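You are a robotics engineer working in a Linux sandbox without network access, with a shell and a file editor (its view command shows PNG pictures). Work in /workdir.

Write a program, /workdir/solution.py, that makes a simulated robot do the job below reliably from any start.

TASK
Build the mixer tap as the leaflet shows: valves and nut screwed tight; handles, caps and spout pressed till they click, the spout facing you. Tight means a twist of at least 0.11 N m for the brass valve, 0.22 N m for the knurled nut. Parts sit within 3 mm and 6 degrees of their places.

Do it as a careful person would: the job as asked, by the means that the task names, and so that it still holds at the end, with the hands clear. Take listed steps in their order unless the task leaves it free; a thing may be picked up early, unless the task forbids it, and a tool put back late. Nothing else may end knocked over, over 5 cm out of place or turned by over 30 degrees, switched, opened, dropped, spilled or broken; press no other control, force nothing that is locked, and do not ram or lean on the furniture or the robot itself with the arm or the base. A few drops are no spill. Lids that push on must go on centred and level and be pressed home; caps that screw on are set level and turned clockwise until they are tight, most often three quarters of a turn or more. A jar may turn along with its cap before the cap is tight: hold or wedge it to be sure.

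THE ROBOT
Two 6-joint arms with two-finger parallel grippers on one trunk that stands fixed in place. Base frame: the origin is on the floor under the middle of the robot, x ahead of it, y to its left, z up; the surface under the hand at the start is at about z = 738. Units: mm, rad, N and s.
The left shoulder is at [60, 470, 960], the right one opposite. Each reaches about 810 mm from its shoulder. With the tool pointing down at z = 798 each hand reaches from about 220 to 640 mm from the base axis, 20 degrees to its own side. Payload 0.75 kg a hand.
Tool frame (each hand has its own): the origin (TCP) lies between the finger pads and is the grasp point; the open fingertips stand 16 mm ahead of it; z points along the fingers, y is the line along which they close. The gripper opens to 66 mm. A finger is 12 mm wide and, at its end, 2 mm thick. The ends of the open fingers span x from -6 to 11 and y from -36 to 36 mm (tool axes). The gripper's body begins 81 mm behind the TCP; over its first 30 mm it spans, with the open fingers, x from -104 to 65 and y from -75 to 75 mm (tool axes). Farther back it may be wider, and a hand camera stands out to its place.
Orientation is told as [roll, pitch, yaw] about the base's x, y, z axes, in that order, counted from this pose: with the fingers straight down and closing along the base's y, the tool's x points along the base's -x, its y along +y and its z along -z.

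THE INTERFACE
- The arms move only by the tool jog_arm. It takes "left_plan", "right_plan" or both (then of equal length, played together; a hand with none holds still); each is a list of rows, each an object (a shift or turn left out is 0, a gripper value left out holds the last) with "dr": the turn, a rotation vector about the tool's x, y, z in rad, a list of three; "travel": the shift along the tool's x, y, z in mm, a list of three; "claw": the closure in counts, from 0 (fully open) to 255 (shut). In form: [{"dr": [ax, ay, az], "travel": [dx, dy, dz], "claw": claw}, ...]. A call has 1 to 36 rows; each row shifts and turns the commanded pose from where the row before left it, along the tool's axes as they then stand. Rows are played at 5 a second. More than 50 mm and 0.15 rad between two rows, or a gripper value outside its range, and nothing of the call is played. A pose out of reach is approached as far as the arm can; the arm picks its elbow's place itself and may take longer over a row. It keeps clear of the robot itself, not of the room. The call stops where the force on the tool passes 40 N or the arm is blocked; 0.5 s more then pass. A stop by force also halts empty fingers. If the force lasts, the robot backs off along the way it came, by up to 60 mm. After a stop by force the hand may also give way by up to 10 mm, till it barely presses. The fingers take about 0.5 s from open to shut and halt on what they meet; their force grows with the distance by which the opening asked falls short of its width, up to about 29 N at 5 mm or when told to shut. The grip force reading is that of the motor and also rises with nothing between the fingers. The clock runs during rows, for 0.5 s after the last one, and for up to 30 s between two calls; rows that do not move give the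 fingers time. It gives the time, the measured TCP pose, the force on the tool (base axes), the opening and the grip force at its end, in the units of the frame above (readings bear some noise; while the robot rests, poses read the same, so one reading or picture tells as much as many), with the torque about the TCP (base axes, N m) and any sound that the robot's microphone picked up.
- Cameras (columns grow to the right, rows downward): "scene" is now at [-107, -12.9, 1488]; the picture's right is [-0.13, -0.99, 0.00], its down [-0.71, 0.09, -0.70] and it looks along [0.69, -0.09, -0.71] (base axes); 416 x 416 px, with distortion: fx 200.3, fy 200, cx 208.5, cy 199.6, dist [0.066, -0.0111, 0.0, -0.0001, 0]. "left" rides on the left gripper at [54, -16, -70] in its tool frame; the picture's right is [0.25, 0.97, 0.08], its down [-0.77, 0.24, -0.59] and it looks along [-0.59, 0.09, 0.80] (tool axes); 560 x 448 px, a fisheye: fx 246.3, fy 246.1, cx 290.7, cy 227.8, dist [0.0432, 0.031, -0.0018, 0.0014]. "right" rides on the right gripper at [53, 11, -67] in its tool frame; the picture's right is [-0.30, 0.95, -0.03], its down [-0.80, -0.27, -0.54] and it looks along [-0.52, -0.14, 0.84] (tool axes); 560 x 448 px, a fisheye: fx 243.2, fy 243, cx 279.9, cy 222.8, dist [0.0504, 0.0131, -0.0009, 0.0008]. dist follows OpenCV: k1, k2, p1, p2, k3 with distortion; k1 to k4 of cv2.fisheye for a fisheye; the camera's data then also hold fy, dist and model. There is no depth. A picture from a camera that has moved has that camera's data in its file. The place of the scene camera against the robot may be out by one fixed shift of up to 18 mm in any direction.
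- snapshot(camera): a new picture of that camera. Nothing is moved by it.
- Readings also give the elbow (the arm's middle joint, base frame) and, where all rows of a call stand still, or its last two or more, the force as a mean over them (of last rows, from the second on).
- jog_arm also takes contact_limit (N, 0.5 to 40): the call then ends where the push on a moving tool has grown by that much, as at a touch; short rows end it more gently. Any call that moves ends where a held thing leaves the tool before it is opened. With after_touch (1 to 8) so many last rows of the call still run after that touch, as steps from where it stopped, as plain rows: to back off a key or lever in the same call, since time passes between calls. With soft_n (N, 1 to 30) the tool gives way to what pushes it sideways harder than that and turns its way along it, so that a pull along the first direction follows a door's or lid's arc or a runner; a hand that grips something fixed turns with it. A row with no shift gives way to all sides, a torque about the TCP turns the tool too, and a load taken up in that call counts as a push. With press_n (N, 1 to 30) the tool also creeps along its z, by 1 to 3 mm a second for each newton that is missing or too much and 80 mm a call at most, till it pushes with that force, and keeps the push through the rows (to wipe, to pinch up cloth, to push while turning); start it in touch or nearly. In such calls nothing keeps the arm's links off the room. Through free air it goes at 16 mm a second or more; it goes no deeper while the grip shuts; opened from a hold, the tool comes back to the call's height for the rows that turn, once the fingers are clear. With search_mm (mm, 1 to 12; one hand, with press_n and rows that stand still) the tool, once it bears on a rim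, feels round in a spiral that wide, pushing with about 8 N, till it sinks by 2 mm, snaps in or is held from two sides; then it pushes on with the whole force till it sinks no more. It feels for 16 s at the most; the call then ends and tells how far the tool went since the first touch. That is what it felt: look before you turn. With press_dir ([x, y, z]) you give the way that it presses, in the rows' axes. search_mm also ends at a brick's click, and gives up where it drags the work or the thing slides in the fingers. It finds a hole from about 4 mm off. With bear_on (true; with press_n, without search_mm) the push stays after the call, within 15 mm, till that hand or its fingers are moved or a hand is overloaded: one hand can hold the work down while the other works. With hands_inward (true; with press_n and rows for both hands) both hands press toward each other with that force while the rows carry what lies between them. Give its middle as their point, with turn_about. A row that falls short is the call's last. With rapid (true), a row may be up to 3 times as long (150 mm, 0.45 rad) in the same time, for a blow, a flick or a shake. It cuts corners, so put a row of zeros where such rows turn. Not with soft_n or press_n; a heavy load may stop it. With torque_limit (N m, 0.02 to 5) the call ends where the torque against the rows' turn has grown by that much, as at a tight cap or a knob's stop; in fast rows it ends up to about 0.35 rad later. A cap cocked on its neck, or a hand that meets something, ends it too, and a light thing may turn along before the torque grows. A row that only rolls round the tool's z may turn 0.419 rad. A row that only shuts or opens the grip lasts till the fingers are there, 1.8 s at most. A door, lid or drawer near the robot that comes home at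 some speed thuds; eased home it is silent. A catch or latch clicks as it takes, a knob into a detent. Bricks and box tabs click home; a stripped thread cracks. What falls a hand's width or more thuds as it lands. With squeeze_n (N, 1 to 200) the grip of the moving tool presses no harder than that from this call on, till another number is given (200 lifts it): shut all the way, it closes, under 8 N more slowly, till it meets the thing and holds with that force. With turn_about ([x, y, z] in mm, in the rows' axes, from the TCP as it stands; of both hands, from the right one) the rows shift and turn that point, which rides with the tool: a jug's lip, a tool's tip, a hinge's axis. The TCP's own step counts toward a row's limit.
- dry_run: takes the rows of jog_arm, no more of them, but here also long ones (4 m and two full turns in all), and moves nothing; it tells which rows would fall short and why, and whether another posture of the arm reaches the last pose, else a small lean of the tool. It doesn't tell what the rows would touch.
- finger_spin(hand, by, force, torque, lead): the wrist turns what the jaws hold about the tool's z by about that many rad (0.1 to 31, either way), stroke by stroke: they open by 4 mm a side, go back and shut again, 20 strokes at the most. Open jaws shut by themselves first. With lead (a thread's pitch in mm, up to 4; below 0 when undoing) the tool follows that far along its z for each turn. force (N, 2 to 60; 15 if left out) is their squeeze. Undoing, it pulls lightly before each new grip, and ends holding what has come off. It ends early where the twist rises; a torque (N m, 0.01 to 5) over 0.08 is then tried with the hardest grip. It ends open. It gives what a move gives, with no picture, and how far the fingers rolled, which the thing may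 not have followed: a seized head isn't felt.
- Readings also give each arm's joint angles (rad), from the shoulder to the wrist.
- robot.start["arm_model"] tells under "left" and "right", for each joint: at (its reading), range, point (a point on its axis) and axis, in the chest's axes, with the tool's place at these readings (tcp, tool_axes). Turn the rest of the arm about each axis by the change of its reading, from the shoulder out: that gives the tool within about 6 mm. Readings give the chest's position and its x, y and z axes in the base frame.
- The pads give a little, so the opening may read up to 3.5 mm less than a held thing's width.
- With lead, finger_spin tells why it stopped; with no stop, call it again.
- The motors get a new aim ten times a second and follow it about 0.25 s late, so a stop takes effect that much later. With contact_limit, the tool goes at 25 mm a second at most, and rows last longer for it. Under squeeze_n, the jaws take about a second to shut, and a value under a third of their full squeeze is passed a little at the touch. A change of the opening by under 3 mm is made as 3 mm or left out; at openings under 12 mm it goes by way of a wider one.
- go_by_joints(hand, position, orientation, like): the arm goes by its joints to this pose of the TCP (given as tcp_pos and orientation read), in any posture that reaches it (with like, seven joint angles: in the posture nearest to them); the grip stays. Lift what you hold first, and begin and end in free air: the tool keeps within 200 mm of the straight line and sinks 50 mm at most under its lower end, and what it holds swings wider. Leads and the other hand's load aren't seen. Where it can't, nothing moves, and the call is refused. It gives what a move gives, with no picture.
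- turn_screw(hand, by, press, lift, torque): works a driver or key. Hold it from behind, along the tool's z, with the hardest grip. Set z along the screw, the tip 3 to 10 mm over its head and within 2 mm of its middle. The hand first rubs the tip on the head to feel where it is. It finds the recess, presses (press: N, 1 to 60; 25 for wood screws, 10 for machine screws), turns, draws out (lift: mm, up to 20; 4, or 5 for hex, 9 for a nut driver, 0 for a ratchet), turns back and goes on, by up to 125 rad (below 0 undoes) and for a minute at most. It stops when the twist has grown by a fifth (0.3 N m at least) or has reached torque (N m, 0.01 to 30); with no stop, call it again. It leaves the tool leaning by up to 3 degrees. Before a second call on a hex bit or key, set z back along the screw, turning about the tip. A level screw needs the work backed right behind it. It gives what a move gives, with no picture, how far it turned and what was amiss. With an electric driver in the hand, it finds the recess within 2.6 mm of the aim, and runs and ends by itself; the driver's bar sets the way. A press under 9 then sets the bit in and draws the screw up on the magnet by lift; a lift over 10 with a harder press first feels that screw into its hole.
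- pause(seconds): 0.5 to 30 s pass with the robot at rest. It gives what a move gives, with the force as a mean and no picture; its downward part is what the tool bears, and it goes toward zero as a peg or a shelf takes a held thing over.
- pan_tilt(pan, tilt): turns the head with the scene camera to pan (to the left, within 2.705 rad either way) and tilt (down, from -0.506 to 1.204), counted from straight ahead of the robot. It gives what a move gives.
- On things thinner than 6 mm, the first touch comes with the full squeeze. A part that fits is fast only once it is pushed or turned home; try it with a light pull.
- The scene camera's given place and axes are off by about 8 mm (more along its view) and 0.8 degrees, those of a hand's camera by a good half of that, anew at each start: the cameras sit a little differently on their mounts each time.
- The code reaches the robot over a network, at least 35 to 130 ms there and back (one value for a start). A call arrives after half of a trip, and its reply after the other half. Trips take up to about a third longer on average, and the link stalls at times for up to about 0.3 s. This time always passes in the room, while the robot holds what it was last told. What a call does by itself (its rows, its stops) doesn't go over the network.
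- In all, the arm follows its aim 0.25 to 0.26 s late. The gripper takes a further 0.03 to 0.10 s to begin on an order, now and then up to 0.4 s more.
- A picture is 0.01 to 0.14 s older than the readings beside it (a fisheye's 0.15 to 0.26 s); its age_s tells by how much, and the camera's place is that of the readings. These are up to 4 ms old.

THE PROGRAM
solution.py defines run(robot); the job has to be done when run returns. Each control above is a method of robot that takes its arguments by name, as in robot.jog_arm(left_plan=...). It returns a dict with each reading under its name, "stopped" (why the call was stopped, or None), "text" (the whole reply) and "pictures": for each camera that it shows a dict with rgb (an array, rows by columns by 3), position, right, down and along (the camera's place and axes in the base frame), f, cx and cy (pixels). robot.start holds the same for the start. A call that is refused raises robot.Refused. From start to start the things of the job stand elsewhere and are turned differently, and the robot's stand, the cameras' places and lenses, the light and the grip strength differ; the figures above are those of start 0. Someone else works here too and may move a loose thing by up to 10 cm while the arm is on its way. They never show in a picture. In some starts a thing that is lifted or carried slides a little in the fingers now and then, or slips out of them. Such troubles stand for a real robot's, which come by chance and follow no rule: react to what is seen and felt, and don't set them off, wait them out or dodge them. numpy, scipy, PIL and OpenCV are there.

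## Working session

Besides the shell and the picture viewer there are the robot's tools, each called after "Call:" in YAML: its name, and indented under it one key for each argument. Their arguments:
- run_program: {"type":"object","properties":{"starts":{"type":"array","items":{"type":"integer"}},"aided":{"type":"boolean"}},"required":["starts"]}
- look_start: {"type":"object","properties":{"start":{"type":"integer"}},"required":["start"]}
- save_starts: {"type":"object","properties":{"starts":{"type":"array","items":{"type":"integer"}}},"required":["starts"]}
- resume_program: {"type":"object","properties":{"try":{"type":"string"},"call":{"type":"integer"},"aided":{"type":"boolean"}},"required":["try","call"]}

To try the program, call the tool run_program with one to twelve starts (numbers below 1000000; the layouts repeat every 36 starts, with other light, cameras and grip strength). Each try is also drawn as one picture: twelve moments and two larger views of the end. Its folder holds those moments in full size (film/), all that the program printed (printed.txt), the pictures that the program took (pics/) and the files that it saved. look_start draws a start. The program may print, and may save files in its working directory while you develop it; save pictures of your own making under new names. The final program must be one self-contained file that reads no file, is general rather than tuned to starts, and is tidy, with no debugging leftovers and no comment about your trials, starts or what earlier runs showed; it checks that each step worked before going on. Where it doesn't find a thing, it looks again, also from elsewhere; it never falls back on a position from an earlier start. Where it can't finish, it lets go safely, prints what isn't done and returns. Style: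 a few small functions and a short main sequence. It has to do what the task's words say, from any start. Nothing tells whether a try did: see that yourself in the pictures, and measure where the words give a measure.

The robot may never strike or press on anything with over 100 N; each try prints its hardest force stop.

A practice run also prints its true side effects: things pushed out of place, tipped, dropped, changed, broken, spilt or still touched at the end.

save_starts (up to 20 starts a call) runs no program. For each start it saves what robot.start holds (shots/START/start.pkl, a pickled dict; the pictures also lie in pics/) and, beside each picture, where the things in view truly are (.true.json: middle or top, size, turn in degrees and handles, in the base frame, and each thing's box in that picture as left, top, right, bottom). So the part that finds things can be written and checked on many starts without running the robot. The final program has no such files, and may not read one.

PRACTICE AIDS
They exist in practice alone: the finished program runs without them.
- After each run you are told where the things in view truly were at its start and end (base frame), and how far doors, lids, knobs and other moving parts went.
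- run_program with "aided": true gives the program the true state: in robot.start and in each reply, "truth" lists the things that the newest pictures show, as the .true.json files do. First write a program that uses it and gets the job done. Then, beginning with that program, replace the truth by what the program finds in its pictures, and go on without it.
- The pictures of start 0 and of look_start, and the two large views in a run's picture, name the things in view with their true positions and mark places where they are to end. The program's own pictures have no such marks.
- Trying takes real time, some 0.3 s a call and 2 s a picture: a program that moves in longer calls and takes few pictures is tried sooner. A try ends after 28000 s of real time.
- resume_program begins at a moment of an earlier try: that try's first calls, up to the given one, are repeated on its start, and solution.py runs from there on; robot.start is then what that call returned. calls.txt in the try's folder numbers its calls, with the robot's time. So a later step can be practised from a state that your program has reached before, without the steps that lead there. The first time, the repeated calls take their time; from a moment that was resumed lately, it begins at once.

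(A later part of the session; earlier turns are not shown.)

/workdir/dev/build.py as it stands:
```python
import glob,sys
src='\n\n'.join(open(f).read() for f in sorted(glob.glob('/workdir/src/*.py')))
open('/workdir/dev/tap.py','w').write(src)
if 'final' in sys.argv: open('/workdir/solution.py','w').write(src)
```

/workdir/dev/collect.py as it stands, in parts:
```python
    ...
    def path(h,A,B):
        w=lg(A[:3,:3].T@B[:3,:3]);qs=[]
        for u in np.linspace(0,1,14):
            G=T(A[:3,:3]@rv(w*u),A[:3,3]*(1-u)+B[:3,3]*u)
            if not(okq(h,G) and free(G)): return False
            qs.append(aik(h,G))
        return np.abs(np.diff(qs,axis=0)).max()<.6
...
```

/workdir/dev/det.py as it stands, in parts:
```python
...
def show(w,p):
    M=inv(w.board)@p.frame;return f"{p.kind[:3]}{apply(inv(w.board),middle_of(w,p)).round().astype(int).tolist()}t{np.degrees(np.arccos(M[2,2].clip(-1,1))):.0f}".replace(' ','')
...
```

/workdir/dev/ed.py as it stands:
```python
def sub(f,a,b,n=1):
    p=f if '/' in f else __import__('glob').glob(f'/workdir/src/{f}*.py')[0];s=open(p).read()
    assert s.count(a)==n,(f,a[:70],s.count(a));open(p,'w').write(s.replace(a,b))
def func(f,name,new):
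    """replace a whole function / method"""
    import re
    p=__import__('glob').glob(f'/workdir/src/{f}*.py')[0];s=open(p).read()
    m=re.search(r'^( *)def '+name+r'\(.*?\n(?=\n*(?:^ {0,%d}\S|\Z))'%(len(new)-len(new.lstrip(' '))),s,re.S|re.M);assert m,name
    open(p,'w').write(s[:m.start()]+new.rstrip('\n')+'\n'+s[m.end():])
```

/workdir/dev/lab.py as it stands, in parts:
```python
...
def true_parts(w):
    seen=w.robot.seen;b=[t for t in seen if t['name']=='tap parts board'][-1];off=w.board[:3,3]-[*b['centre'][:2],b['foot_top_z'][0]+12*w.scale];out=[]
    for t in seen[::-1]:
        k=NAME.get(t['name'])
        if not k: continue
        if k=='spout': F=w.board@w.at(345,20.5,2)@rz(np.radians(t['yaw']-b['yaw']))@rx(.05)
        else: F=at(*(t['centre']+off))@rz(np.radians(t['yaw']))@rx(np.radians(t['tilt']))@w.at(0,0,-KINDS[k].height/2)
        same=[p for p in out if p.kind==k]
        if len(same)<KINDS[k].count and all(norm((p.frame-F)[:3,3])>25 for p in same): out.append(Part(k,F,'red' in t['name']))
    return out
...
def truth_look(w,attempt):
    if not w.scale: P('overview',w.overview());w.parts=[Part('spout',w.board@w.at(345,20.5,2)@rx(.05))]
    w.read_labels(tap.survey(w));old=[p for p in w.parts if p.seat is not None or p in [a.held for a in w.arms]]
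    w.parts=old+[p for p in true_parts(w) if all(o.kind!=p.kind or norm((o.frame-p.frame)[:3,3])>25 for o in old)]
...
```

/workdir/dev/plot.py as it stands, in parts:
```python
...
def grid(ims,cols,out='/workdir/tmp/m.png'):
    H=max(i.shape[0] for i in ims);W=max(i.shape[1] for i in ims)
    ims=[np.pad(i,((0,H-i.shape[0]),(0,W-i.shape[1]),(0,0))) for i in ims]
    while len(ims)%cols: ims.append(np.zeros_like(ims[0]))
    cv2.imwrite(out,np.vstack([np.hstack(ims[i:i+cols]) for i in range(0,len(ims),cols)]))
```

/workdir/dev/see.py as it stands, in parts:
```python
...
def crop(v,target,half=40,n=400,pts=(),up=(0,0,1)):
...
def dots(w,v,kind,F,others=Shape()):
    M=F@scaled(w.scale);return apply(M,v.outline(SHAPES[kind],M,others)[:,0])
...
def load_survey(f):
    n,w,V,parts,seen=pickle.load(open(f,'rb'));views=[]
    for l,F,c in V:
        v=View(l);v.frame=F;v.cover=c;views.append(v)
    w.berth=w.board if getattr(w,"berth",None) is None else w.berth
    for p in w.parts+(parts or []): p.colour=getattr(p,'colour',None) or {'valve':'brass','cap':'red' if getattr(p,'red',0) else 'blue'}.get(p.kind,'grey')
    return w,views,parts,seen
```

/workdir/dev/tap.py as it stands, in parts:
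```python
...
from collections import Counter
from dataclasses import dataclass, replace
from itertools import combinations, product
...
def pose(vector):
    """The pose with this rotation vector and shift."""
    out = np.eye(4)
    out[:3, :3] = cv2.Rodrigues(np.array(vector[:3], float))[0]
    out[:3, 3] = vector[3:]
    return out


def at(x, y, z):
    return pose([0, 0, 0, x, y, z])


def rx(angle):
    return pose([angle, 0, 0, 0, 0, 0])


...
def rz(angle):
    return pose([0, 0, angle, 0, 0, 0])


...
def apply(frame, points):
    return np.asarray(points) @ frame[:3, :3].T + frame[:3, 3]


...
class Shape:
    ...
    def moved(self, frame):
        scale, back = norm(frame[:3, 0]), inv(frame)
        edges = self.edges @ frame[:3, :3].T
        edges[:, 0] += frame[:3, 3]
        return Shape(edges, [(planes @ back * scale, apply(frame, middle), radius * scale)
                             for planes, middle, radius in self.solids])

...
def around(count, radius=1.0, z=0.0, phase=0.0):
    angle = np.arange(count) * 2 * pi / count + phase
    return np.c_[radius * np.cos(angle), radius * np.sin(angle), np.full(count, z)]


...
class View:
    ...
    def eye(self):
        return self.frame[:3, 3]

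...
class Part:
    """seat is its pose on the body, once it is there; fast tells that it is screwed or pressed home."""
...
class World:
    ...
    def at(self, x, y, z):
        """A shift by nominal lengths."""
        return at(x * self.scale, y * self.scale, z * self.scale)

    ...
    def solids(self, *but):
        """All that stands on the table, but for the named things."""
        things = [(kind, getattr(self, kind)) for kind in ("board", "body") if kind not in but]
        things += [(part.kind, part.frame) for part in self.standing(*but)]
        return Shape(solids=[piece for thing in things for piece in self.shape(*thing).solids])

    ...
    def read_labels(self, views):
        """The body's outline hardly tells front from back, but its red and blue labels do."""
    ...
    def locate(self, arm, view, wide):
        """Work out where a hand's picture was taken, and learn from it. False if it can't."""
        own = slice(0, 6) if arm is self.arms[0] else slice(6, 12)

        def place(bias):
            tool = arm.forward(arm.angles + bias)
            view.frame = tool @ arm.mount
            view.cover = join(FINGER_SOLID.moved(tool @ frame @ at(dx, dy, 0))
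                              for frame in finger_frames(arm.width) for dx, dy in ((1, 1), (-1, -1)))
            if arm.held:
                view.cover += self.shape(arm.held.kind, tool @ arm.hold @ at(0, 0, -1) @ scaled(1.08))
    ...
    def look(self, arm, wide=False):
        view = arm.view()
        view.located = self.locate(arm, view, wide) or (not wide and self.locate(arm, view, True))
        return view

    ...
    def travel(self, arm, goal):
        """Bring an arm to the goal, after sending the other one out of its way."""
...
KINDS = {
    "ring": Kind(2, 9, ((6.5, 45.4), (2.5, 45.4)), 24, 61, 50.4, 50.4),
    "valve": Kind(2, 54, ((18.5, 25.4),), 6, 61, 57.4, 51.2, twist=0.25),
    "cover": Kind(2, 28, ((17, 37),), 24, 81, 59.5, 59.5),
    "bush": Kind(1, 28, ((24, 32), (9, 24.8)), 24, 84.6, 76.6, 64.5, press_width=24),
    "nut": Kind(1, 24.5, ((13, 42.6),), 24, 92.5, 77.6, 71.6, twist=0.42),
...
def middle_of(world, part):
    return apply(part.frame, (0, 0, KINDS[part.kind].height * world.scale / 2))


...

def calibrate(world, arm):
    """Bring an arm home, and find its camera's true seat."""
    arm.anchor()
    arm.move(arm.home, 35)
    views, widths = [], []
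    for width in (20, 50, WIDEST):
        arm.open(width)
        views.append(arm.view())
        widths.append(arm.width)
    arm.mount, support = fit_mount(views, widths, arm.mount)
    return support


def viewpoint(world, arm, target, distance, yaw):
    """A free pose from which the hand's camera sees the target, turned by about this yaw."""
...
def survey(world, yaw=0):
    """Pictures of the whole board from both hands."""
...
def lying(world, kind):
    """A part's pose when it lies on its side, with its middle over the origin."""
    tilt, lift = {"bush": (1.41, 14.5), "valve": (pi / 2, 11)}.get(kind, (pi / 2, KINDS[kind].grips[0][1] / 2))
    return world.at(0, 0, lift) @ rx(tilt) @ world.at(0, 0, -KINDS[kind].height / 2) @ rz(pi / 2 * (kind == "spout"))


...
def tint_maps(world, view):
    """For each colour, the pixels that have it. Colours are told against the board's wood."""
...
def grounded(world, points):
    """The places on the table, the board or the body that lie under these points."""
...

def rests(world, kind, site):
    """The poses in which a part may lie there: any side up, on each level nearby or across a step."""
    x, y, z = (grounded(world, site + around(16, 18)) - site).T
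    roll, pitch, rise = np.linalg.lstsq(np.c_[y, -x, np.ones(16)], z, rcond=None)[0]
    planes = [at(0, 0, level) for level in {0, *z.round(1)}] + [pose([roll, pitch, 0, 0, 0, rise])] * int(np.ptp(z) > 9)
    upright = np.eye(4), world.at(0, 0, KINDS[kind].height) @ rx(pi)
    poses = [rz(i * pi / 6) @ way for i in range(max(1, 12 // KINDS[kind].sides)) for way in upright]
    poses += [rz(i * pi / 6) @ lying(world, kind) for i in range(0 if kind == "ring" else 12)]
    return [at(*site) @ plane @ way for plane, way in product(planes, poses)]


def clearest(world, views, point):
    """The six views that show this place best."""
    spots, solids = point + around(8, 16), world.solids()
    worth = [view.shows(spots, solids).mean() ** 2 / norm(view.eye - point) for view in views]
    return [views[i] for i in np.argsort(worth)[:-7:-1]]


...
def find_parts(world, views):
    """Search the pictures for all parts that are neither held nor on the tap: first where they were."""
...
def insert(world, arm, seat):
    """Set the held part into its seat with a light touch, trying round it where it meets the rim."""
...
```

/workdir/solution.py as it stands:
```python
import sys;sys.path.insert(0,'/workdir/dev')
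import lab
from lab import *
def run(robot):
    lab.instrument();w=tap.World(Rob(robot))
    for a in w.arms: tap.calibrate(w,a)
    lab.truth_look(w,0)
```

View /workdir/tmp/m.png

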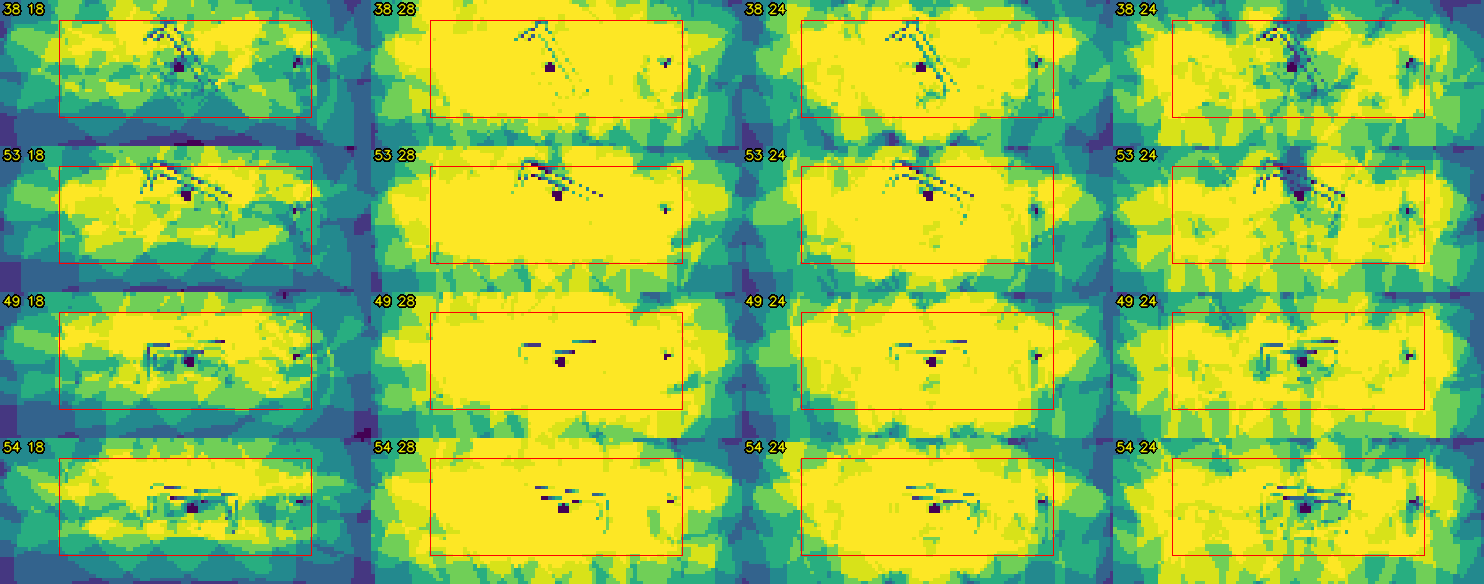

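```bash
cd /workdir && export OMP_NUM_THREADS=1 OPENBLAS_NUM_THREADS=1 && python - <<'E'
import sys;sys.path.insert(0,'dev')
from ed import *
sub('a','from dataclasses import','from copy import copy\nfrom dataclasses import')
func('f','survey','''def survey(world, attempt):
    """Pictures of the whole board from both hands, from other places at each attempt."""
    places = [(90, 0, 0), (70, -170, 0), (230, -170, 0), (400, -170, 0), (380, -90, -1.6), (340, 50, -1.6),
              (330, 110, 0), (110, 110, 0), *((x, -50, 1.6) for x in range(20, 501, 120))]
    stands, views = [], []
    for arm, (x, y, yaw) in product(world.arms, places + np.sin(2.4 * attempt) * np.array((40, 20, 0.5))):
        tool = viewpoint(world, arm, apply(world.board, (-arm.sign * x, y, 0)), 150, -arm.sign * yaw)
        if tool is not None:
            world.travel(arm, tool)
            stands.append((world.look(arm, wide=True), copy(arm)))
    world.read_labels([view for view, _ in stands if view.located])
    for view, board in [(view, world.board) for view, arm in stands if world.locate(arm, view, not view.located)]:
        drift = world.board @ inv(board)
        view.frame, view.cover = drift @ view.frame, view.cover.moved(drift)
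        views.append(view)
    return views
''')
sub('e','if arm is self.arms[0] else','if arm.side == "left" else')
func('g2','rests','''def rests(world, kind, site):
    """The poses in which a part may lie there: any side up, on each level nearby or across a step."""
    x, y, z = (grounded(world, site + around(16, 18)) - site).round(1).T
    planes = [at(0, 0, level) for level in {0, *z}]
    for tilt in (0.3, 0.5, 0.7) if np.ptp(z) > 9 else ():
        edge = np.array([y @ z, -x @ z, 1e-6])
        planes.append(pose([*edge * tilt / norm(edge), 0, 0, z.min() + 17 * tilt]))
    upright = np.eye(4), world.at(0, 0, KINDS[kind].height) @ rx(pi)
    poses = [rz(i * pi / 6) @ way for i in range(max(1, 12 // KINDS[kind].sides)) for way in upright]
    poses += [rz(i * pi / 6) @ lying(world, kind) for i in range(0 if kind == "ring" else 12)]
    return [at(*site) @ plane @ way for plane, way in product(planes, poses)]
''')
L='/workdir/dev/lab.py'
sub(L,"Part(k,F,'red' in t['name'])","Part(k,t['name'].split()[0] if k in('cap','valve') else 'grey',F)")
sub(L,"Part('spout',w.board","Part('spout','grey',w.board")
sub(L,"w.read_labels(tap.survey(w));","tap.survey(w,attempt);")
E
python dev/build.py; mv tmp/sv tmp/sv_old; mkdir tmp/sv
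```

```text
(no output)
```

Call:
run_program:
  starts: [74,89,101,52,64,45,59,68,80,92]
  aided: true

```text
start 74: the program ran to its end; ended at 105 s after 70 calls; force stops 0; side effects: none; picture: runs/030_start74/film.png
truly, at the start (base frame, mm): tap body middle [493.0, -51.0, 783.0], turned -140.0 degrees; trim ring middle [384.0, 101.0, 755.0], turned -85.0 degrees; valve cover middle [382.0, 239.0, 757.0], turned 40.0 degrees; trim ring middle [415.0, -251.0, 755.0], turned -85.0 degrees; valve cover middle [365.0, -398.0, 752.0], turned -120.0 degrees; nylon bush middle [464.0, 241.0, 757.0], turned 159.0 degrees; brass valve middle [504.0, 79.0, 754.0], turned -126.0 degrees; cross handle middle [424.0, 329.0, 744.0], turned 13.0 degrees; red cap middle [377.0, 175.0, 758.0], turned -85.0 degrees; brass valve middle [449.0, -214.0, 754.0], turned -157.0 degrees; cross handle middle [579.0, -301.0, 755.0], turned 101.0 degrees; blue cap middle [422.0, -325.0, 758.0], turned 6.0 degrees; knurled nut middle [544.0, 154.0, 755.0], turned -61.0 degrees; curved spout middle [487.0, -389.0, 831.0], turned -85.0 degrees; tap parts board middle [488.0, -67.0, 752.0], turned -85.0 degrees
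truly, at the end (base frame, mm): tap body middle [493.0, -51.0, 783.0], turned -140.0 degrees; trim ring middle [384.0, 101.0, 755.0], turned -85.0 degrees; valve cover middle [382.0, 239.0, 757.0], turned 40.0 degrees; trim ring middle [415.0, -251.0, 755.0], turned -85.0 degrees; valve cover middle [365.0, -398.0, 752.0], turned -120.0 degrees; nylon bush middle [464.0, 241.0, 757.0], turned 159.0 degrees; brass valve middle [504.0, 79.0, 754.0], turned -126.0 degrees; cross handle middle [424.0, 329.0, 744.0], turned 13.0 degrees; red cap middle [377.0, 175.0, 758.0], turned -85.0 degrees; brass valve middle [449.0, -214.0, 754.0], turned -157.0 degrees; cross handle middle [579.0, -301.0, 755.0], turned 101.0 degrees; blue cap middle [422.0, -325.0, 758.0], turned 6.0 degrees; knurled nut middle [544.0, 154.0, 755.0], turned -61.0 degrees; curved spout middle [487.0, -389.0, 831.0], turned -85.0 degrees

start 89: the program ran to its end; ended at 107 s after 70 calls; force stops 0; side effects: none; picture: runs/030_start89/film.png
truly, at the start (base frame, mm): tap body middle [530.0, 45.0, 800.0], turned 63.0 degrees; trim ring middle [393.0, 232.0, 772.0], turned -93.0 degrees; valve cover middle [331.0, 254.0, 769.0], turned -97.0 degrees; trim ring middle [372.0, -122.0, 772.0], turned -93.0 degrees; valve cover middle [401.0, -223.0, 773.0], turned -94.0 degrees; nylon bush middle [444.0, 275.0, 773.0], turned 168.0 degrees; brass valve middle [533.0, 210.0, 771.0], turned 137.0 degrees; cross handle middle [507.0, 474.0, 761.0], turned 54.0 degrees; red cap middle [397.0, 306.0, 774.0], turned 49.0 degrees; brass valve middle [528.0, -208.0, 771.0], turned 73.0 degrees; cross handle middle [367.0, 18.0, 772.0], turned 89.0 degrees; blue cap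 middle [367.0, -196.0, 774.0], turned -93.0 degrees; knurled nut middle [576.0, 299.0, 772.0], turned 123.0 degrees; curved spout middle [423.0, -270.0, 848.0], turned -93.0 degrees; tap parts board middle [471.0, 50.0, 769.0], turned -93.0 degrees
truly, at the end (base frame, mm): tap body middle [530.0, 45.0, 800.0], turned 63.0 degrees; trim ring middle [393.0, 232.0, 772.0], turned -93.0 degrees; valve cover middle [331.0, 254.0, 769.0], turned -97.0 degrees; trim ring middle [372.0, -122.0, 772.0], turned -93.0 degrees; valve cover middle [401.0, -223.0, 773.0], turned -94.0 degrees; nylon bush middle [444.0, 275.0, 773.0], turned 168.0 degrees; brass valve middle [533.0, 210.0, 771.0], turned 137.0 degrees; cross handle middle [507.0, 474.0, 761.0], turned 54.0 degrees; red cap middle [397.0, 306.0, 774.0], turned 49.0 degrees; brass valve middle [528.0, -208.0, 771.0], turned 73.0 degrees; cross handle middle [367.0, 18.0, 772.0], turned 89.0 degrees; blue cap middle [367.0, -196.0, 774.0], turned -93.0 degrees; knurled nut middle [576.0, 299.0, 772.0], turned 123.0 degrees; curved spout middle [423.0, -270.0, 848.0], turned -93.0 degrees

start 101: the program ran to its end; ended at 102 s after 70 calls; force stops 0; side effects: none; picture: runs/030_start101/film.png
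truly, at the start (base frame, mm): tap body middle [401.0, -27.0, 788.0], turned -101.0 degrees; trim ring middle [399.0, 159.0, 759.0], turned -92.0 degrees; valve cover middle [601.0, 5.0, 761.0], turned -154.0 degrees; trim ring middle [386.0, -206.0, 759.0], turned -92.0 degrees; valve cover middle [545.0, -275.0, 761.0], turned 0.0 degrees; nylon bush middle [424.0, 266.0, 761.0], turned 70.0 degrees; brass valve middle [501.0, 191.0, 758.0], turned 20.0 degrees; cross handle middle [565.0, 253.0, 759.0], turned -101.0 degrees; red cap middle [402.0, 236.0, 762.0], turned -132.0 degrees; brass valve middle [342.0, -342.0, 758.0], turned -54.0 degrees; cross handle middle [609.0, -143.0, 759.0], turned -53.0 degrees; blue cap middle [383.0, -283.0, 762.0], turned -92.0 degrees; knurled nut middle [531.0, 339.0, 759.0], turned -96.0 degrees; curved spout middle [442.0, -357.0, 837.0], turned -92.0 degrees; tap parts board middle [484.0, -27.0, 756.0], turned -92.0 degrees
truly, at the end (base frame, mm): tap body middle [401.0, -27.0, 788.0], turned -101.0 degrees; trim ring middle [399.0, 159.0, 759.0], turned -92.0 degrees; valve cover middle [601.0, 5.0, 761.0], turned -154.0 degrees; trim ring middle [386.0, -206.0, 759.0], turned -92.0 degrees; valve cover middle [545.0, -275.0, 761.0], turned 0.0 degrees; nylon bush middle [424.0, 266.0, 761.0], turned 70.0 degrees; brass valve middle [501.0, 191.0, 758.0], turned 20.0 degrees; cross handle middle [565.0, 253.0, 759.0], turned -101.0 degrees; red cap middle [402.0, 236.0, 762.0], turned -132.0 degrees; brass valve middle [342.0, -342.0, 758.0], turned -54.0 degrees; cross handle middle [609.0, -143.0, 759.0], turned -53.0 degrees; blue cap middle [383.0, -283.0, 762.0], turned -92.0 degrees; knurled nut middle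 [531.0, 339.0, 759.0], turned -96.0 degrees; curved spout middle [442.0, -357.0, 837.0], turned -92.0 degrees

start 52: the program ran to its end; ended at 111 s after 70 calls; force stops 0; side effects: none; picture: runs/030_start52/film.png
truly, at the start (base frame, mm): tap body middle [401.0, -129.0, 790.0], turned 180.0 degrees; trim ring middle [349.0, 47.0, 761.0], turned -96.0 degrees; valve cover middle [468.0, -20.0, 762.0], turned 19.0 degrees; trim ring middle [308.0, -320.0, 761.0], turned -96.0 degrees; valve cover middle [402.0, -260.0, 762.0], turned -173.0 degrees; nylon bush middle [543.0, 275.0, 751.0], turned -36.0 degrees; brass valve middle [549.0, -49.0, 759.0], turned 91.0 degrees; cross handle middle [485.0, 140.0, 761.0], turned -167.0 degrees; red cap middle [357.0, 125.0, 763.0], turned 94.0 degrees; brass valve middle [519.0, -411.0, 759.0], turned -16.0 degrees; cross handle middle [466.0, -447.0, 761.0], turned -131.0 degrees; blue cap middle [300.0, -398.0, 763.0], turned -96.0 degrees; knurled nut middle [443.0, 255.0, 749.0], turned 32.0 degrees; curved spout middle [354.0, -477.0, 840.0], turned -96.0 degrees; tap parts board middle [420.0, -147.0, 757.0], turned -96.0 degrees; tap leaflet middle [736.0, -170.0, 870.0], turned -101.0 degrees
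truly, at the end (base frame, mm): tap body middle [401.0, -129.0, 790.0], turned 180.0 degrees; trim ring middle [349.0, 47.0, 761.0], turned -96.0 degrees; valve cover middle [468.0, -20.0, 762.0], turned 19.0 degrees; trim ring middle [308.0, -320.0, 761.0], turned -96.0 degrees; valve cover middle [402.0, -260.0, 762.0], turned -173.0 degrees; nylon bush middle [543.0, 275.0, 751.0], turned -36.0 degrees; brass valve middle [549.0, -49.0, 759.0], turned 91.0 degrees; cross handle middle [485.0, 140.0, 761.0], turned -167.0 degrees; red cap middle [357.0, 125.0, 763.0], turned 94.0 degrees; brass valve middle [519.0, -411.0, 759.0], turned -16.0 degrees; cross handle middle [466.0, -447.0, 761.0], turned -131.0 degrees; blue cap middle [300.0, -398.0, 763.0], turned -96.0 degrees; knurled nut middle [443.0, 255.0, 749.0], turned 32.0 degrees; curved spout middle [354.0, -477.0, 840.0], turned -96.0 degrees; blue tray middle [549.0, 613.0, 758.0], turned -102.0 degrees

start 64: the program ran to its end; ended at 105 s after 70 calls; force stops 0; side effects: none; picture: runs/030_start64/film.png
truly, at the start (base frame, mm): tap body middle [427.0, -180.0, 782.0], turned 30.0 degrees; trim ring middle [307.0, 39.0, 753.0], turned -89.0 degrees; valve cover middle [510.0, -7.0, 755.0], turned 110.0 degrees; trim ring middle [313.0, -321.0, 753.0], turned -89.0 degrees; valve cover middle [473.0, -283.0, 755.0], turned -37.0 degrees; nylon bush middle [465.0, 311.0, 743.0], turned 36.0 degrees; brass valve middle [351.0, 76.0, 752.0], turned -35.0 degrees; cross handle middle [458.0, 151.0, 753.0], turned 44.0 degrees; red cap middle [306.0, 115.0, 756.0], turned -71.0 degrees; brass valve middle [503.0, -478.0, 752.0], turned 27.0 degrees; cross handle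 middle [534.0, -390.0, 753.0], turned 80.0 degrees; blue cap middle [314.0, -396.0, 756.0], turned -89.0 degrees; knurled nut middle [396.0, 215.0, 753.0], turned 1.0 degrees; curved spout middle [376.0, -467.0, 830.0], turned -89.0 degrees; tap parts board middle [400.0, -140.0, 750.0], turned -89.0 degrees; tap leaflet middle [726.0, -239.0, 863.0], turned -93.0 degrees
truly, at the end (base frame, mm): tap body middle [427.0, -180.0, 782.0], turned 30.0 degrees; trim ring middle [307.0, 39.0, 753.0], turned -89.0 degrees; valve cover middle [510.0, -7.0, 755.0], turned 110.0 degrees; trim ring middle [313.0, -321.0, 753.0], turned -89.0 degrees; valve cover middle [473.0, -283.0, 755.0], turned -37.0 degrees; nylon bush middle [465.0, 311.0, 743.0], turned 36.0 degrees; brass valve middle [351.0, 76.0, 752.0], turned -35.0 degrees; cross handle middle [458.0, 151.0, 753.0], turned 44.0 degrees; red cap middle [306.0, 115.0, 756.0], turned -71.0 degrees; brass valve middle [503.0, -478.0, 752.0], turned 27.0 degrees; cross handle middle [534.0, -390.0, 753.0], turned 80.0 degrees; blue cap middle [314.0, -396.0, 756.0], turned -89.0 degrees; knurled nut middle [396.0, 215.0, 753.0], turned 1.0 degrees; curved spout middle [376.0, -467.0, 830.0], turned -89.0 degrees; blue tray middle [512.0, 642.0, 749.0], turned -133.0 degrees

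start 45: the program ran to its end; ended at 106 s after 70 calls; force stops 0; side effects: none; picture: runs/030_start45/film.png
truly, at the start (base frame, mm): tap body middle [499.0, -28.0, 792.0], turned 110.0 degrees; trim ring middle [371.0, 137.0, 764.0], turned -86.0 degrees; valve cover middle [521.0, 149.0, 765.0], turned -11.0 degrees; trim ring middle [393.0, -215.0, 764.0], turned -86.0 degrees; valve cover middle [314.0, -59.0, 759.0], turned -148.0 degrees; nylon bush middle [453.0, 354.0, 754.0], turned 122.0 degrees; brass valve middle [326.0, -104.0, 753.0], turned 139.0 degrees; cross handle middle [478.0, 227.0, 764.0], turned -154.0 degrees; red cap middle [366.0, 211.0, 766.0], turned -173.0 degrees; brass valve middle [350.0, -269.0, 762.0], turned -121.0 degrees; cross handle middle [587.0, -340.0, 764.0], turned 10.0 degrees; blue cap middle [398.0, -289.0, 766.0], turned -86.0 degrees; knurled nut middle [533.0, 352.0, 758.0], turned -147.0 degrees; curved spout middle [462.0, -355.0, 839.0], turned -86.0 degrees; tap parts board middle [470.0, -33.0, 760.0], turned -86.0 degrees
truly, at the end (base frame, mm): tap body middle [499.0, -28.0, 792.0], turned 110.0 degrees; trim ring middle [371.0, 137.0, 764.0], turned -86.0 degrees; valve cover middle [521.0, 149.0, 765.0], turned -11.0 degrees; trim ring middle [393.0, -215.0, 764.0], turned -86.0 degrees; valve cover middle [314.0, -59.0, 759.0], turned -148.0 degrees; nylon bush middle [453.0, 354.0, 754.0], turned 122.0 degrees; brass valve middle [326.0, -104.0, 753.0], turned 139.0 degrees; cross handle middle [478.0, 227.0, 764.0], turned -154.0 degrees; red cap middle [366.0, 211.0, 766.0], turned -173.0 degrees; brass valve middle [350.0, -269.0, 762.0], turned -121.0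 degrees; cross handle middle [587.0, -340.0, 764.0], turned 10.0 degrees; blue cap middle [398.0, -289.0, 766.0], turned -86.0 degrees; knurled nut middle [533.0, 352.0, 758.0], turned -147.0 degrees; curved spout middle [462.0, -355.0, 839.0], turned -86.0 degrees; blue tray middle [514.0, 717.0, 760.0], turned -74.0 degrees

start 59: the program ran to its end; ended at 107 s after 70 calls; force stops 0; side effects: none; picture: runs/030_start59/film.png
truly, at the start (base frame, mm): tap body middle [402.0, -37.0, 790.0], turned -86.0 degrees; trim ring middle [298.0, 130.0, 761.0], turned -86.0 degrees; valve cover middle [522.0, -63.0, 762.0], turned 170.0 degrees; trim ring middle [326.0, -237.0, 761.0], turned -86.0 degrees; valve cover middle [313.0, -125.0, 762.0], turned 117.0 degrees; nylon bush middle [487.0, 227.0, 762.0], turned -33.0 degrees; brass valve middle [312.0, 42.0, 759.0], turned -167.0 degrees; cross handle middle [385.0, 366.0, 749.0], turned -40.0 degrees; red cap middle [293.0, 207.0, 763.0], turned -42.0 degrees; brass valve middle [510.0, -112.0, 759.0], turned 102.0 degrees; cross handle middle [540.0, -279.0, 761.0], turned 61.0 degrees; blue cap middle [331.0, -315.0, 763.0], turned 166.0 degrees; knurled nut middle [290.0, 335.0, 756.0], turned 112.0 degrees; curved spout middle [399.0, -383.0, 839.0], turned -86.0 degrees; tap parts board middle [404.0, -47.0, 757.0], turned -86.0 degrees; tap leaflet middle [745.0, -40.0, 870.0], turned -91.0 degrees
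truly, at the end (base frame, mm): tap body middle [402.0, -37.0, 790.0], turned -86.0 degrees; trim ring middle [298.0, 130.0, 761.0], turned -86.0 degrees; valve cover middle [522.0, -63.0, 762.0], turned 170.0 degrees; trim ring middle [326.0, -237.0, 761.0], turned -86.0 degrees; valve cover middle [313.0, -125.0, 762.0], turned 117.0 degrees; nylon bush middle [487.0, 227.0, 762.0], turned -33.0 degrees; brass valve middle [312.0, 42.0, 759.0], turned -167.0 degrees; cross handle middle [385.0, 366.0, 749.0], turned -40.0 degrees; red cap middle [293.0, 207.0, 763.0], turned -42.0 degrees; brass valve middle [510.0, -112.0, 759.0], turned 102.0 degrees; cross handle middle [540.0, -279.0, 761.0], turned 61.0 degrees; blue cap middle [331.0, -315.0, 763.0], turned 166.0 degrees; knurled nut middle [290.0, 335.0, 756.0], turned 112.0 degrees; curved spout middle [399.0, -383.0, 839.0], turned -86.0 degrees

start 68: the program ran to its end; ended at 106 s after 70 calls; force stops 0; side effects: none; picture: runs/030_start68/film.png
truly, at the start (base frame, mm): tap body middle [579.0, -61.0, 801.0], turned 97.0 degrees; trim ring middle [418.0, 145.0, 771.0], turned -88.0 degrees; valve cover middle [550.0, 103.0, 772.0], turned -154.0 degrees; trim ring middle [435.0, -230.0, 771.0], turned -88.0 degrees; valve cover middle [616.0, -226.0, 772.0], turned 56.0 degrees; nylon bush middle [580.0, 173.0, 772.0], turned 61.0 degrees; brass valve middle [399.0, -72.0, 770.0], turned 85.0 degrees; cross handle middle [466.0, 270.0, 771.0], turned -176.0 degrees; red cap middle [415.0, 224.0, 773.0], turned -88.0 degrees; brass valve middle [383.0, -276.0, 770.0], turned -155.0 degrees; cross handle middle [405.0, -362.0, 771.0], turned 5.0 degrees; blue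 cap middle [438.0, -309.0, 773.0], turned -88.0 degrees; knurled nut middle [539.0, 325.0, 771.0], turned -57.0 degrees; curved spout middle [504.0, -380.0, 851.0], turned -88.0 degrees; tap parts board middle [520.0, -38.0, 768.0], turned -88.0 degrees
truly, at the end (base frame, mm): tap body middle [579.0, -61.0, 801.0], turned 97.0 degrees; trim ring middle [418.0, 145.0, 771.0], turned -88.0 degrees; valve cover middle [550.0, 103.0, 772.0], turned -154.0 degrees; trim ring middle [435.0, -230.0, 771.0], turned -88.0 degrees; valve cover middle [616.0, -226.0, 772.0], turned 56.0 degrees; nylon bush middle [580.0, 173.0, 772.0], turned 61.0 degrees; brass valve middle [399.0, -72.0, 770.0], turned 85.0 degrees; cross handle middle [466.0, 270.0, 771.0], turned -176.0 degrees; red cap middle [415.0, 224.0, 773.0], turned -88.0 degrees; brass valve middle [383.0, -276.0, 770.0], turned -155.0 degrees; cross handle middle [405.0, -362.0, 771.0], turned 5.0 degrees; blue cap middle [438.0, -309.0, 773.0], turned -88.0 degrees; knurled nut middle [539.0, 325.0, 771.0], turned -57.0 degrees; curved spout middle [504.0, -380.0, 851.0], turned -88.0 degrees

start 80: the program ran to its end; ended at 103 s after 70 calls; force stops 0; side effects: none; picture: runs/030_start80/film.png
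truly, at the start (base frame, mm): tap body middle [463.0, -92.0, 785.0], turned -87.0 degrees; trim ring middle [373.0, 75.0, 756.0], turned -91.0 degrees; valve cover middle [567.0, -94.0, 758.0], turned -30.0 degrees; trim ring middle [369.0, -290.0, 756.0], turned -91.0 degrees; valve cover middle [410.0, 234.0, 758.0], turned 41.0 degrees; nylon bush middle [354.0, 229.0, 758.0], turned 106.0 degrees; brass valve middle [584.0, -172.0, 755.0], turned -2.0 degrees; cross handle middle [426.0, -336.0, 756.0], turned 64.0 degrees; red cap middle [374.0, 152.0, 759.0], turned -91.0 degrees; brass valve middle [307.0, -445.0, 746.0], turned 76.0 degrees; cross handle middle [521.0, -331.0, 756.0], turned -126.0 degrees; blue cap middle [368.0, -367.0, 759.0], turned -91.0 degrees; knurled nut middle [490.0, 127.0, 756.0], turned -111.0 degrees; curved spout middle [429.0, -440.0, 834.0], turned -91.0 degrees; tap parts board middle [462.0, -109.0, 753.0], turned -91.0 degrees
truly, at the end (base frame, mm): tap body middle [463.0, -92.0, 785.0], turned -87.0 degrees; trim ring middle [373.0, 75.0, 756.0], turned -91.0 degrees; valve cover middle [567.0, -94.0, 758.0], turned -30.0 degrees; trim ring middle [369.0, -290.0, 756.0], turned -91.0 degrees; valve cover middle [410.0, 234.0, 758.0], turned 41.0 degrees; nylon bush middle [354.0, 229.0, 758.0], turned 106.0 degrees; brass valve middle [584.0, -172.0, 755.0], turned -2.0 degrees; cross handle middle [426.0, -336.0, 756.0], turned 64.0 degrees; red cap middle [374.0, 152.0, 759.0], turned -91.0 degrees; brass valve middle [307.0, -445.0, 746.0], turned 76.0 degrees; cross handle middle [521.0, -331.0, 756.0], turned -126.0 degrees; blue cap middle [368.0, -367.0, 759.0], turned -91.0 degrees; knurled nut middle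 [490.0, 127.0, 756.0], turned -111.0 degrees; curved spout middle [429.0, -440.0, 834.0], turned -91.0 degrees; blue tray middle [527.0, 670.0, 752.0], turned -95.0 degrees

start 92: the program ran to its end; ended at 104 s after 70 calls; force stops 0; side effects: none; picture: runs/030_start92/film.png
truly, at the start (base frame, mm): tap body middle [440.0, -63.0, 794.0], turned -83.0 degrees; trim ring middle [331.0, 120.0, 765.0], turned -87.0 degrees; valve cover middle [528.0, 76.0, 766.0], turned 97.0 degrees; trim ring middle [353.0, -245.0, 765.0], turned -87.0 degrees; valve cover middle [397.0, -311.0, 766.0], turned 175.0 degrees; nylon bush middle [377.0, 168.0, 766.0], turned 138.0 degrees; brass valve middle [302.0, -3.0, 763.0], turned 16.0 degrees; cross handle middle [332.0, 275.0, 765.0], turned 163.0 degrees; red cap middle [326.0, 197.0, 767.0], turned -87.0 degrees; brass valve middle [294.0, -90.0, 763.0], turned -49.0 degrees; cross handle middle [550.0, -102.0, 765.0], turned -93.0 degrees; blue cap middle [357.0, -322.0, 767.0], turned -87.0 degrees; knurled nut middle [485.0, 341.0, 759.0], turned 75.0 degrees; curved spout middle [423.0, -391.0, 843.0], turned -87.0 degrees; tap parts board middle [433.0, -57.0, 761.0], turned -87.0 degrees
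truly, at the end (base frame, mm): tap body middle [440.0, -63.0, 794.0], turned -83.0 degrees; trim ring middle [331.0, 120.0, 765.0], turned -87.0 degrees; valve cover middle [528.0, 76.0, 766.0], turned 97.0 degrees; trim ring middle [353.0, -245.0, 765.0], turned -87.0 degrees; valve cover middle [397.0, -311.0, 766.0], turned 175.0 degrees; nylon bush middle [377.0, 168.0, 766.0], turned 138.0 degrees; brass valve middle [302.0, -3.0, 763.0], turned 16.0 degrees; cross handle middle [332.0, 275.0, 765.0], turned 163.0 degrees; red cap middle [326.0, 197.0, 767.0], turned -87.0 degrees; brass valve middle [294.0, -90.0, 763.0], turned -49.0 degrees; cross handle middle [550.0, -102.0, 765.0], turned -93.0 degrees; blue cap middle [357.0, -322.0, 767.0], turned -87.0 degrees; knurled nut middle [485.0, 341.0, 759.0], turned 75.0 degrees; curved spout middle [423.0, -391.0, 843.0], turned -87.0 degrees; blue tray middle [485.0, 702.0, 760.0], turned -70.0 degrees
```

```bash
cd /workdir && export OMP_NUM_THREADS=1 OPENBLAS_NUM_THREADS=1; for r in runs/030_*; do echo ${r#runs/030_start} $(cut -d' ' -f2- $r/out.txt | tr '\n' ' ' | sed 's/\. / /g; s/  */ /g; s/calibrate//g' | cut -c1-220); cp $r/state_survey70.pkl tmp/sv/${r#runs/030_start}_70.pkl; done; cd dev;  ls ../tmp/sv/*_70.pkl | xargs -P2 -n5 python det.py 2>&1 | tail -24
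```

```text
101 0.93 0.84 overview True survey 26 [74 78 76 71 58 61 67 72 73 75 72 71 70 73 74 76 73 74 62 59 74 74 74 69 70 67.] [490.2 -22.4 748.9 -1.6 1 407 -20.1 4.5]
45 0.93 0.88 overview True survey 26 [64 68 69 65 51 53 63 73 62 63 63 62 61 68 69 70 65 59 54 66 70 67 67 63 62 63.] [467.4 -33.8 749.1 -1.5 0.9 498.1 -24.3 1.9]
52 0.92 0.86 overview True survey 26 [70 77 75 74 57 61 70 76 70 72 68 69 69 70 68 71 72 64 56 70 72 66 69 62 63 60.] [ 430.4 -143.5 748.1 -1.7 1 410.5 -122.6 3.1]
59 0.93 0.89 overview True survey 26 [72 74 75 69 50 58 69 75 67 72 71 70 71 72 71 75 70 61 56 55 70 70 68 63 64 67.] [404 -50.3 748.3 -1.5 1 401.4 -37.1 4.8]
64 0.89 0.91 overview True survey 26 [63 66 68 67 51 51 69 65 64 66 64 64 60 74 74 78 72 57 64 58 74 73 71 69 72 68.] [ 396.5 -141.9 742 -1.6 0.9 423.6 -177.5 0.5]
68 0.91 0.9 overview True survey 26 [64 66 72 70 55 58 70 70 62 62 61 61 62 63 61 66 64 45 56 71 68 58 61 58 59 54.] [521.8 -45.9 756.3 -1.5 1 581.8 -65.4 4.8]
74 0.93 0.88 overview True survey 26 [70 74 77 74 67 60 66 76 70 70 68 67 68 69 73 75 73 55 58 56 69 69 68 66 64 66.] [485.9 -64.9 746.4 -1.5 0.9 490.9 -44.5 3.8]
80 0.94 0.9 overview True survey 26 [72 75 78 72 52 59 75 73 67 71 71 70 72 70 69 71 66 50 57 56 71 70 68 64 64 67.] [ 461.9 -111 743 -1.6 1 462.7 -90.5 4.7]
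89 0.94 0.88 overview True survey 26 [67 71 74 62 60 58 65 71 68 69 70 68 65 76 69 74 67 73 55 68 77 70 71 66 58 65.] [468.4 50.6 759.4 -1.6 0.9 528.8 50.6 1.1]
92 0.93 0.89 overview True survey 26 [75 76 76 76 62 58 64 72 71 72 72 70 71 70 65 70 67 55 57 51 64 68 66 62 63 66.] [429.9 -55.7 750.3 -1.5 1 437.2 -58 4.8]
68_70 19 s min 0.49han 0.49han | margins 0.09:han0.49>hant177 0.09:han0.49>hant179 0.12:rin0.61>rint178 BAD han[320,-125,12]t0->han[319,-129,13]t1
74_70 18 s min 0.47han 0.51han | margins 0.07:han0.47>hant178 0.10:han0.51>hant176 0.16:rin0.68>rint176 
80_70 16 s min 0.49val 0.50han | margins 0.09:han0.51>hant175 0.10:han0.50>hant178 0.14:rin0.69>rint179 BAD val[340,-146,1]t78->val[339,-152,2]t76
89_70 18 s min 0.53han 0.53han | margins 0.11:han0.53>hant178 0.12:han0.53>hant174 0.13:cov0.56>bust32 
92_70 19 s min 0.46han 0.53han | margins 0.07:han0.53>hant179 0.08:han0.46>hant176 0.14:cov0.56>covt177 
101_70 22 s min 0.53han 0.55cov | margins 0.10:han0.55>hant179 0.12:han0.53>hant175 0.13:cov0.56>covt178 
45_70 21 s min 0.47han 0.49han | margins 0.09:han0.47>hant175 0.10:han0.49>hant175 0.13:cov0.51>bust26 
52_70 31 s min 0.43bus 0.49han | margins 0.07:bus0.43>bust11 0.09:han0.55>hant179 0.10:han0.49>hant175 
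59_70 21 s min 0.46han 0.49bus | margins 0.09:han0.46>hant174 0.13:han0.54>hant174 0.13:han0.54>hant174 BAD bus[-268,101,13]t0->han[-412,12,1]t1
64_70 35 s min 0.41bus 0.50val | margins 0.09:bus0.41>bust92 0.10:han0.54>hant174 0.10:han0.51>hant177 
```

```bash
cd /workdir/dev && export OMP_NUM_THREADS=1 OPENBLAS_NUM_THREADS=1 && cat > ../tmp/t3.py <<'E'
import sys;sys.path.insert(0,'/workdir/dev')
from det import *
ims=[]
for n,kind in ((59,'bush'),(64,'bush'),(59,'handle')):
    w,V,parts,seen=load_survey(f'../tmp/sv/{n}_70.pkl')
    for v in V: v.tints=tint_maps(w,v)
    G=find_parts(w,V);print([(round(m,2),show(w,q)) for m,q in G if q in w.parts and q.kind==kind],[show(w,p) for p in parts if p.kind in(kind,'nut')])
    q=min((f for f in G if f[1] in w.parts and f[1].kind==kind),key=lambda f:f[0])[1]
    for v in clearest(w,V,middle_of(w,q)+(0,0,15)): ims.append(crop(v,middle_of(w,q),40,230,[dots(w,v,kind,q.frame,w.solids(*w.parts))],up=(1,0,0)))
grid(ims,6)
E
python ../tmp/t3.py
```

```text
[(np.float64(0.49), 'bus[-89,-42,39]t90')] ['nut[-389,-89,7]t26', 'bus[-268,101,13]t0']
[(np.float64(0.41), 'bus[-448,72,2]t179')] ['nut[-355,0,12]t0', 'bus[-450,70,2]t180']
[(np.float64(0.54), 'han[-412,12,1]t1'), (np.float64(0.46), 'han[240,119,13]t1')] ['nut[-389,-89,7]t26', 'han[240,120,12]t0', 'han[-413,8,0]t0']
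```

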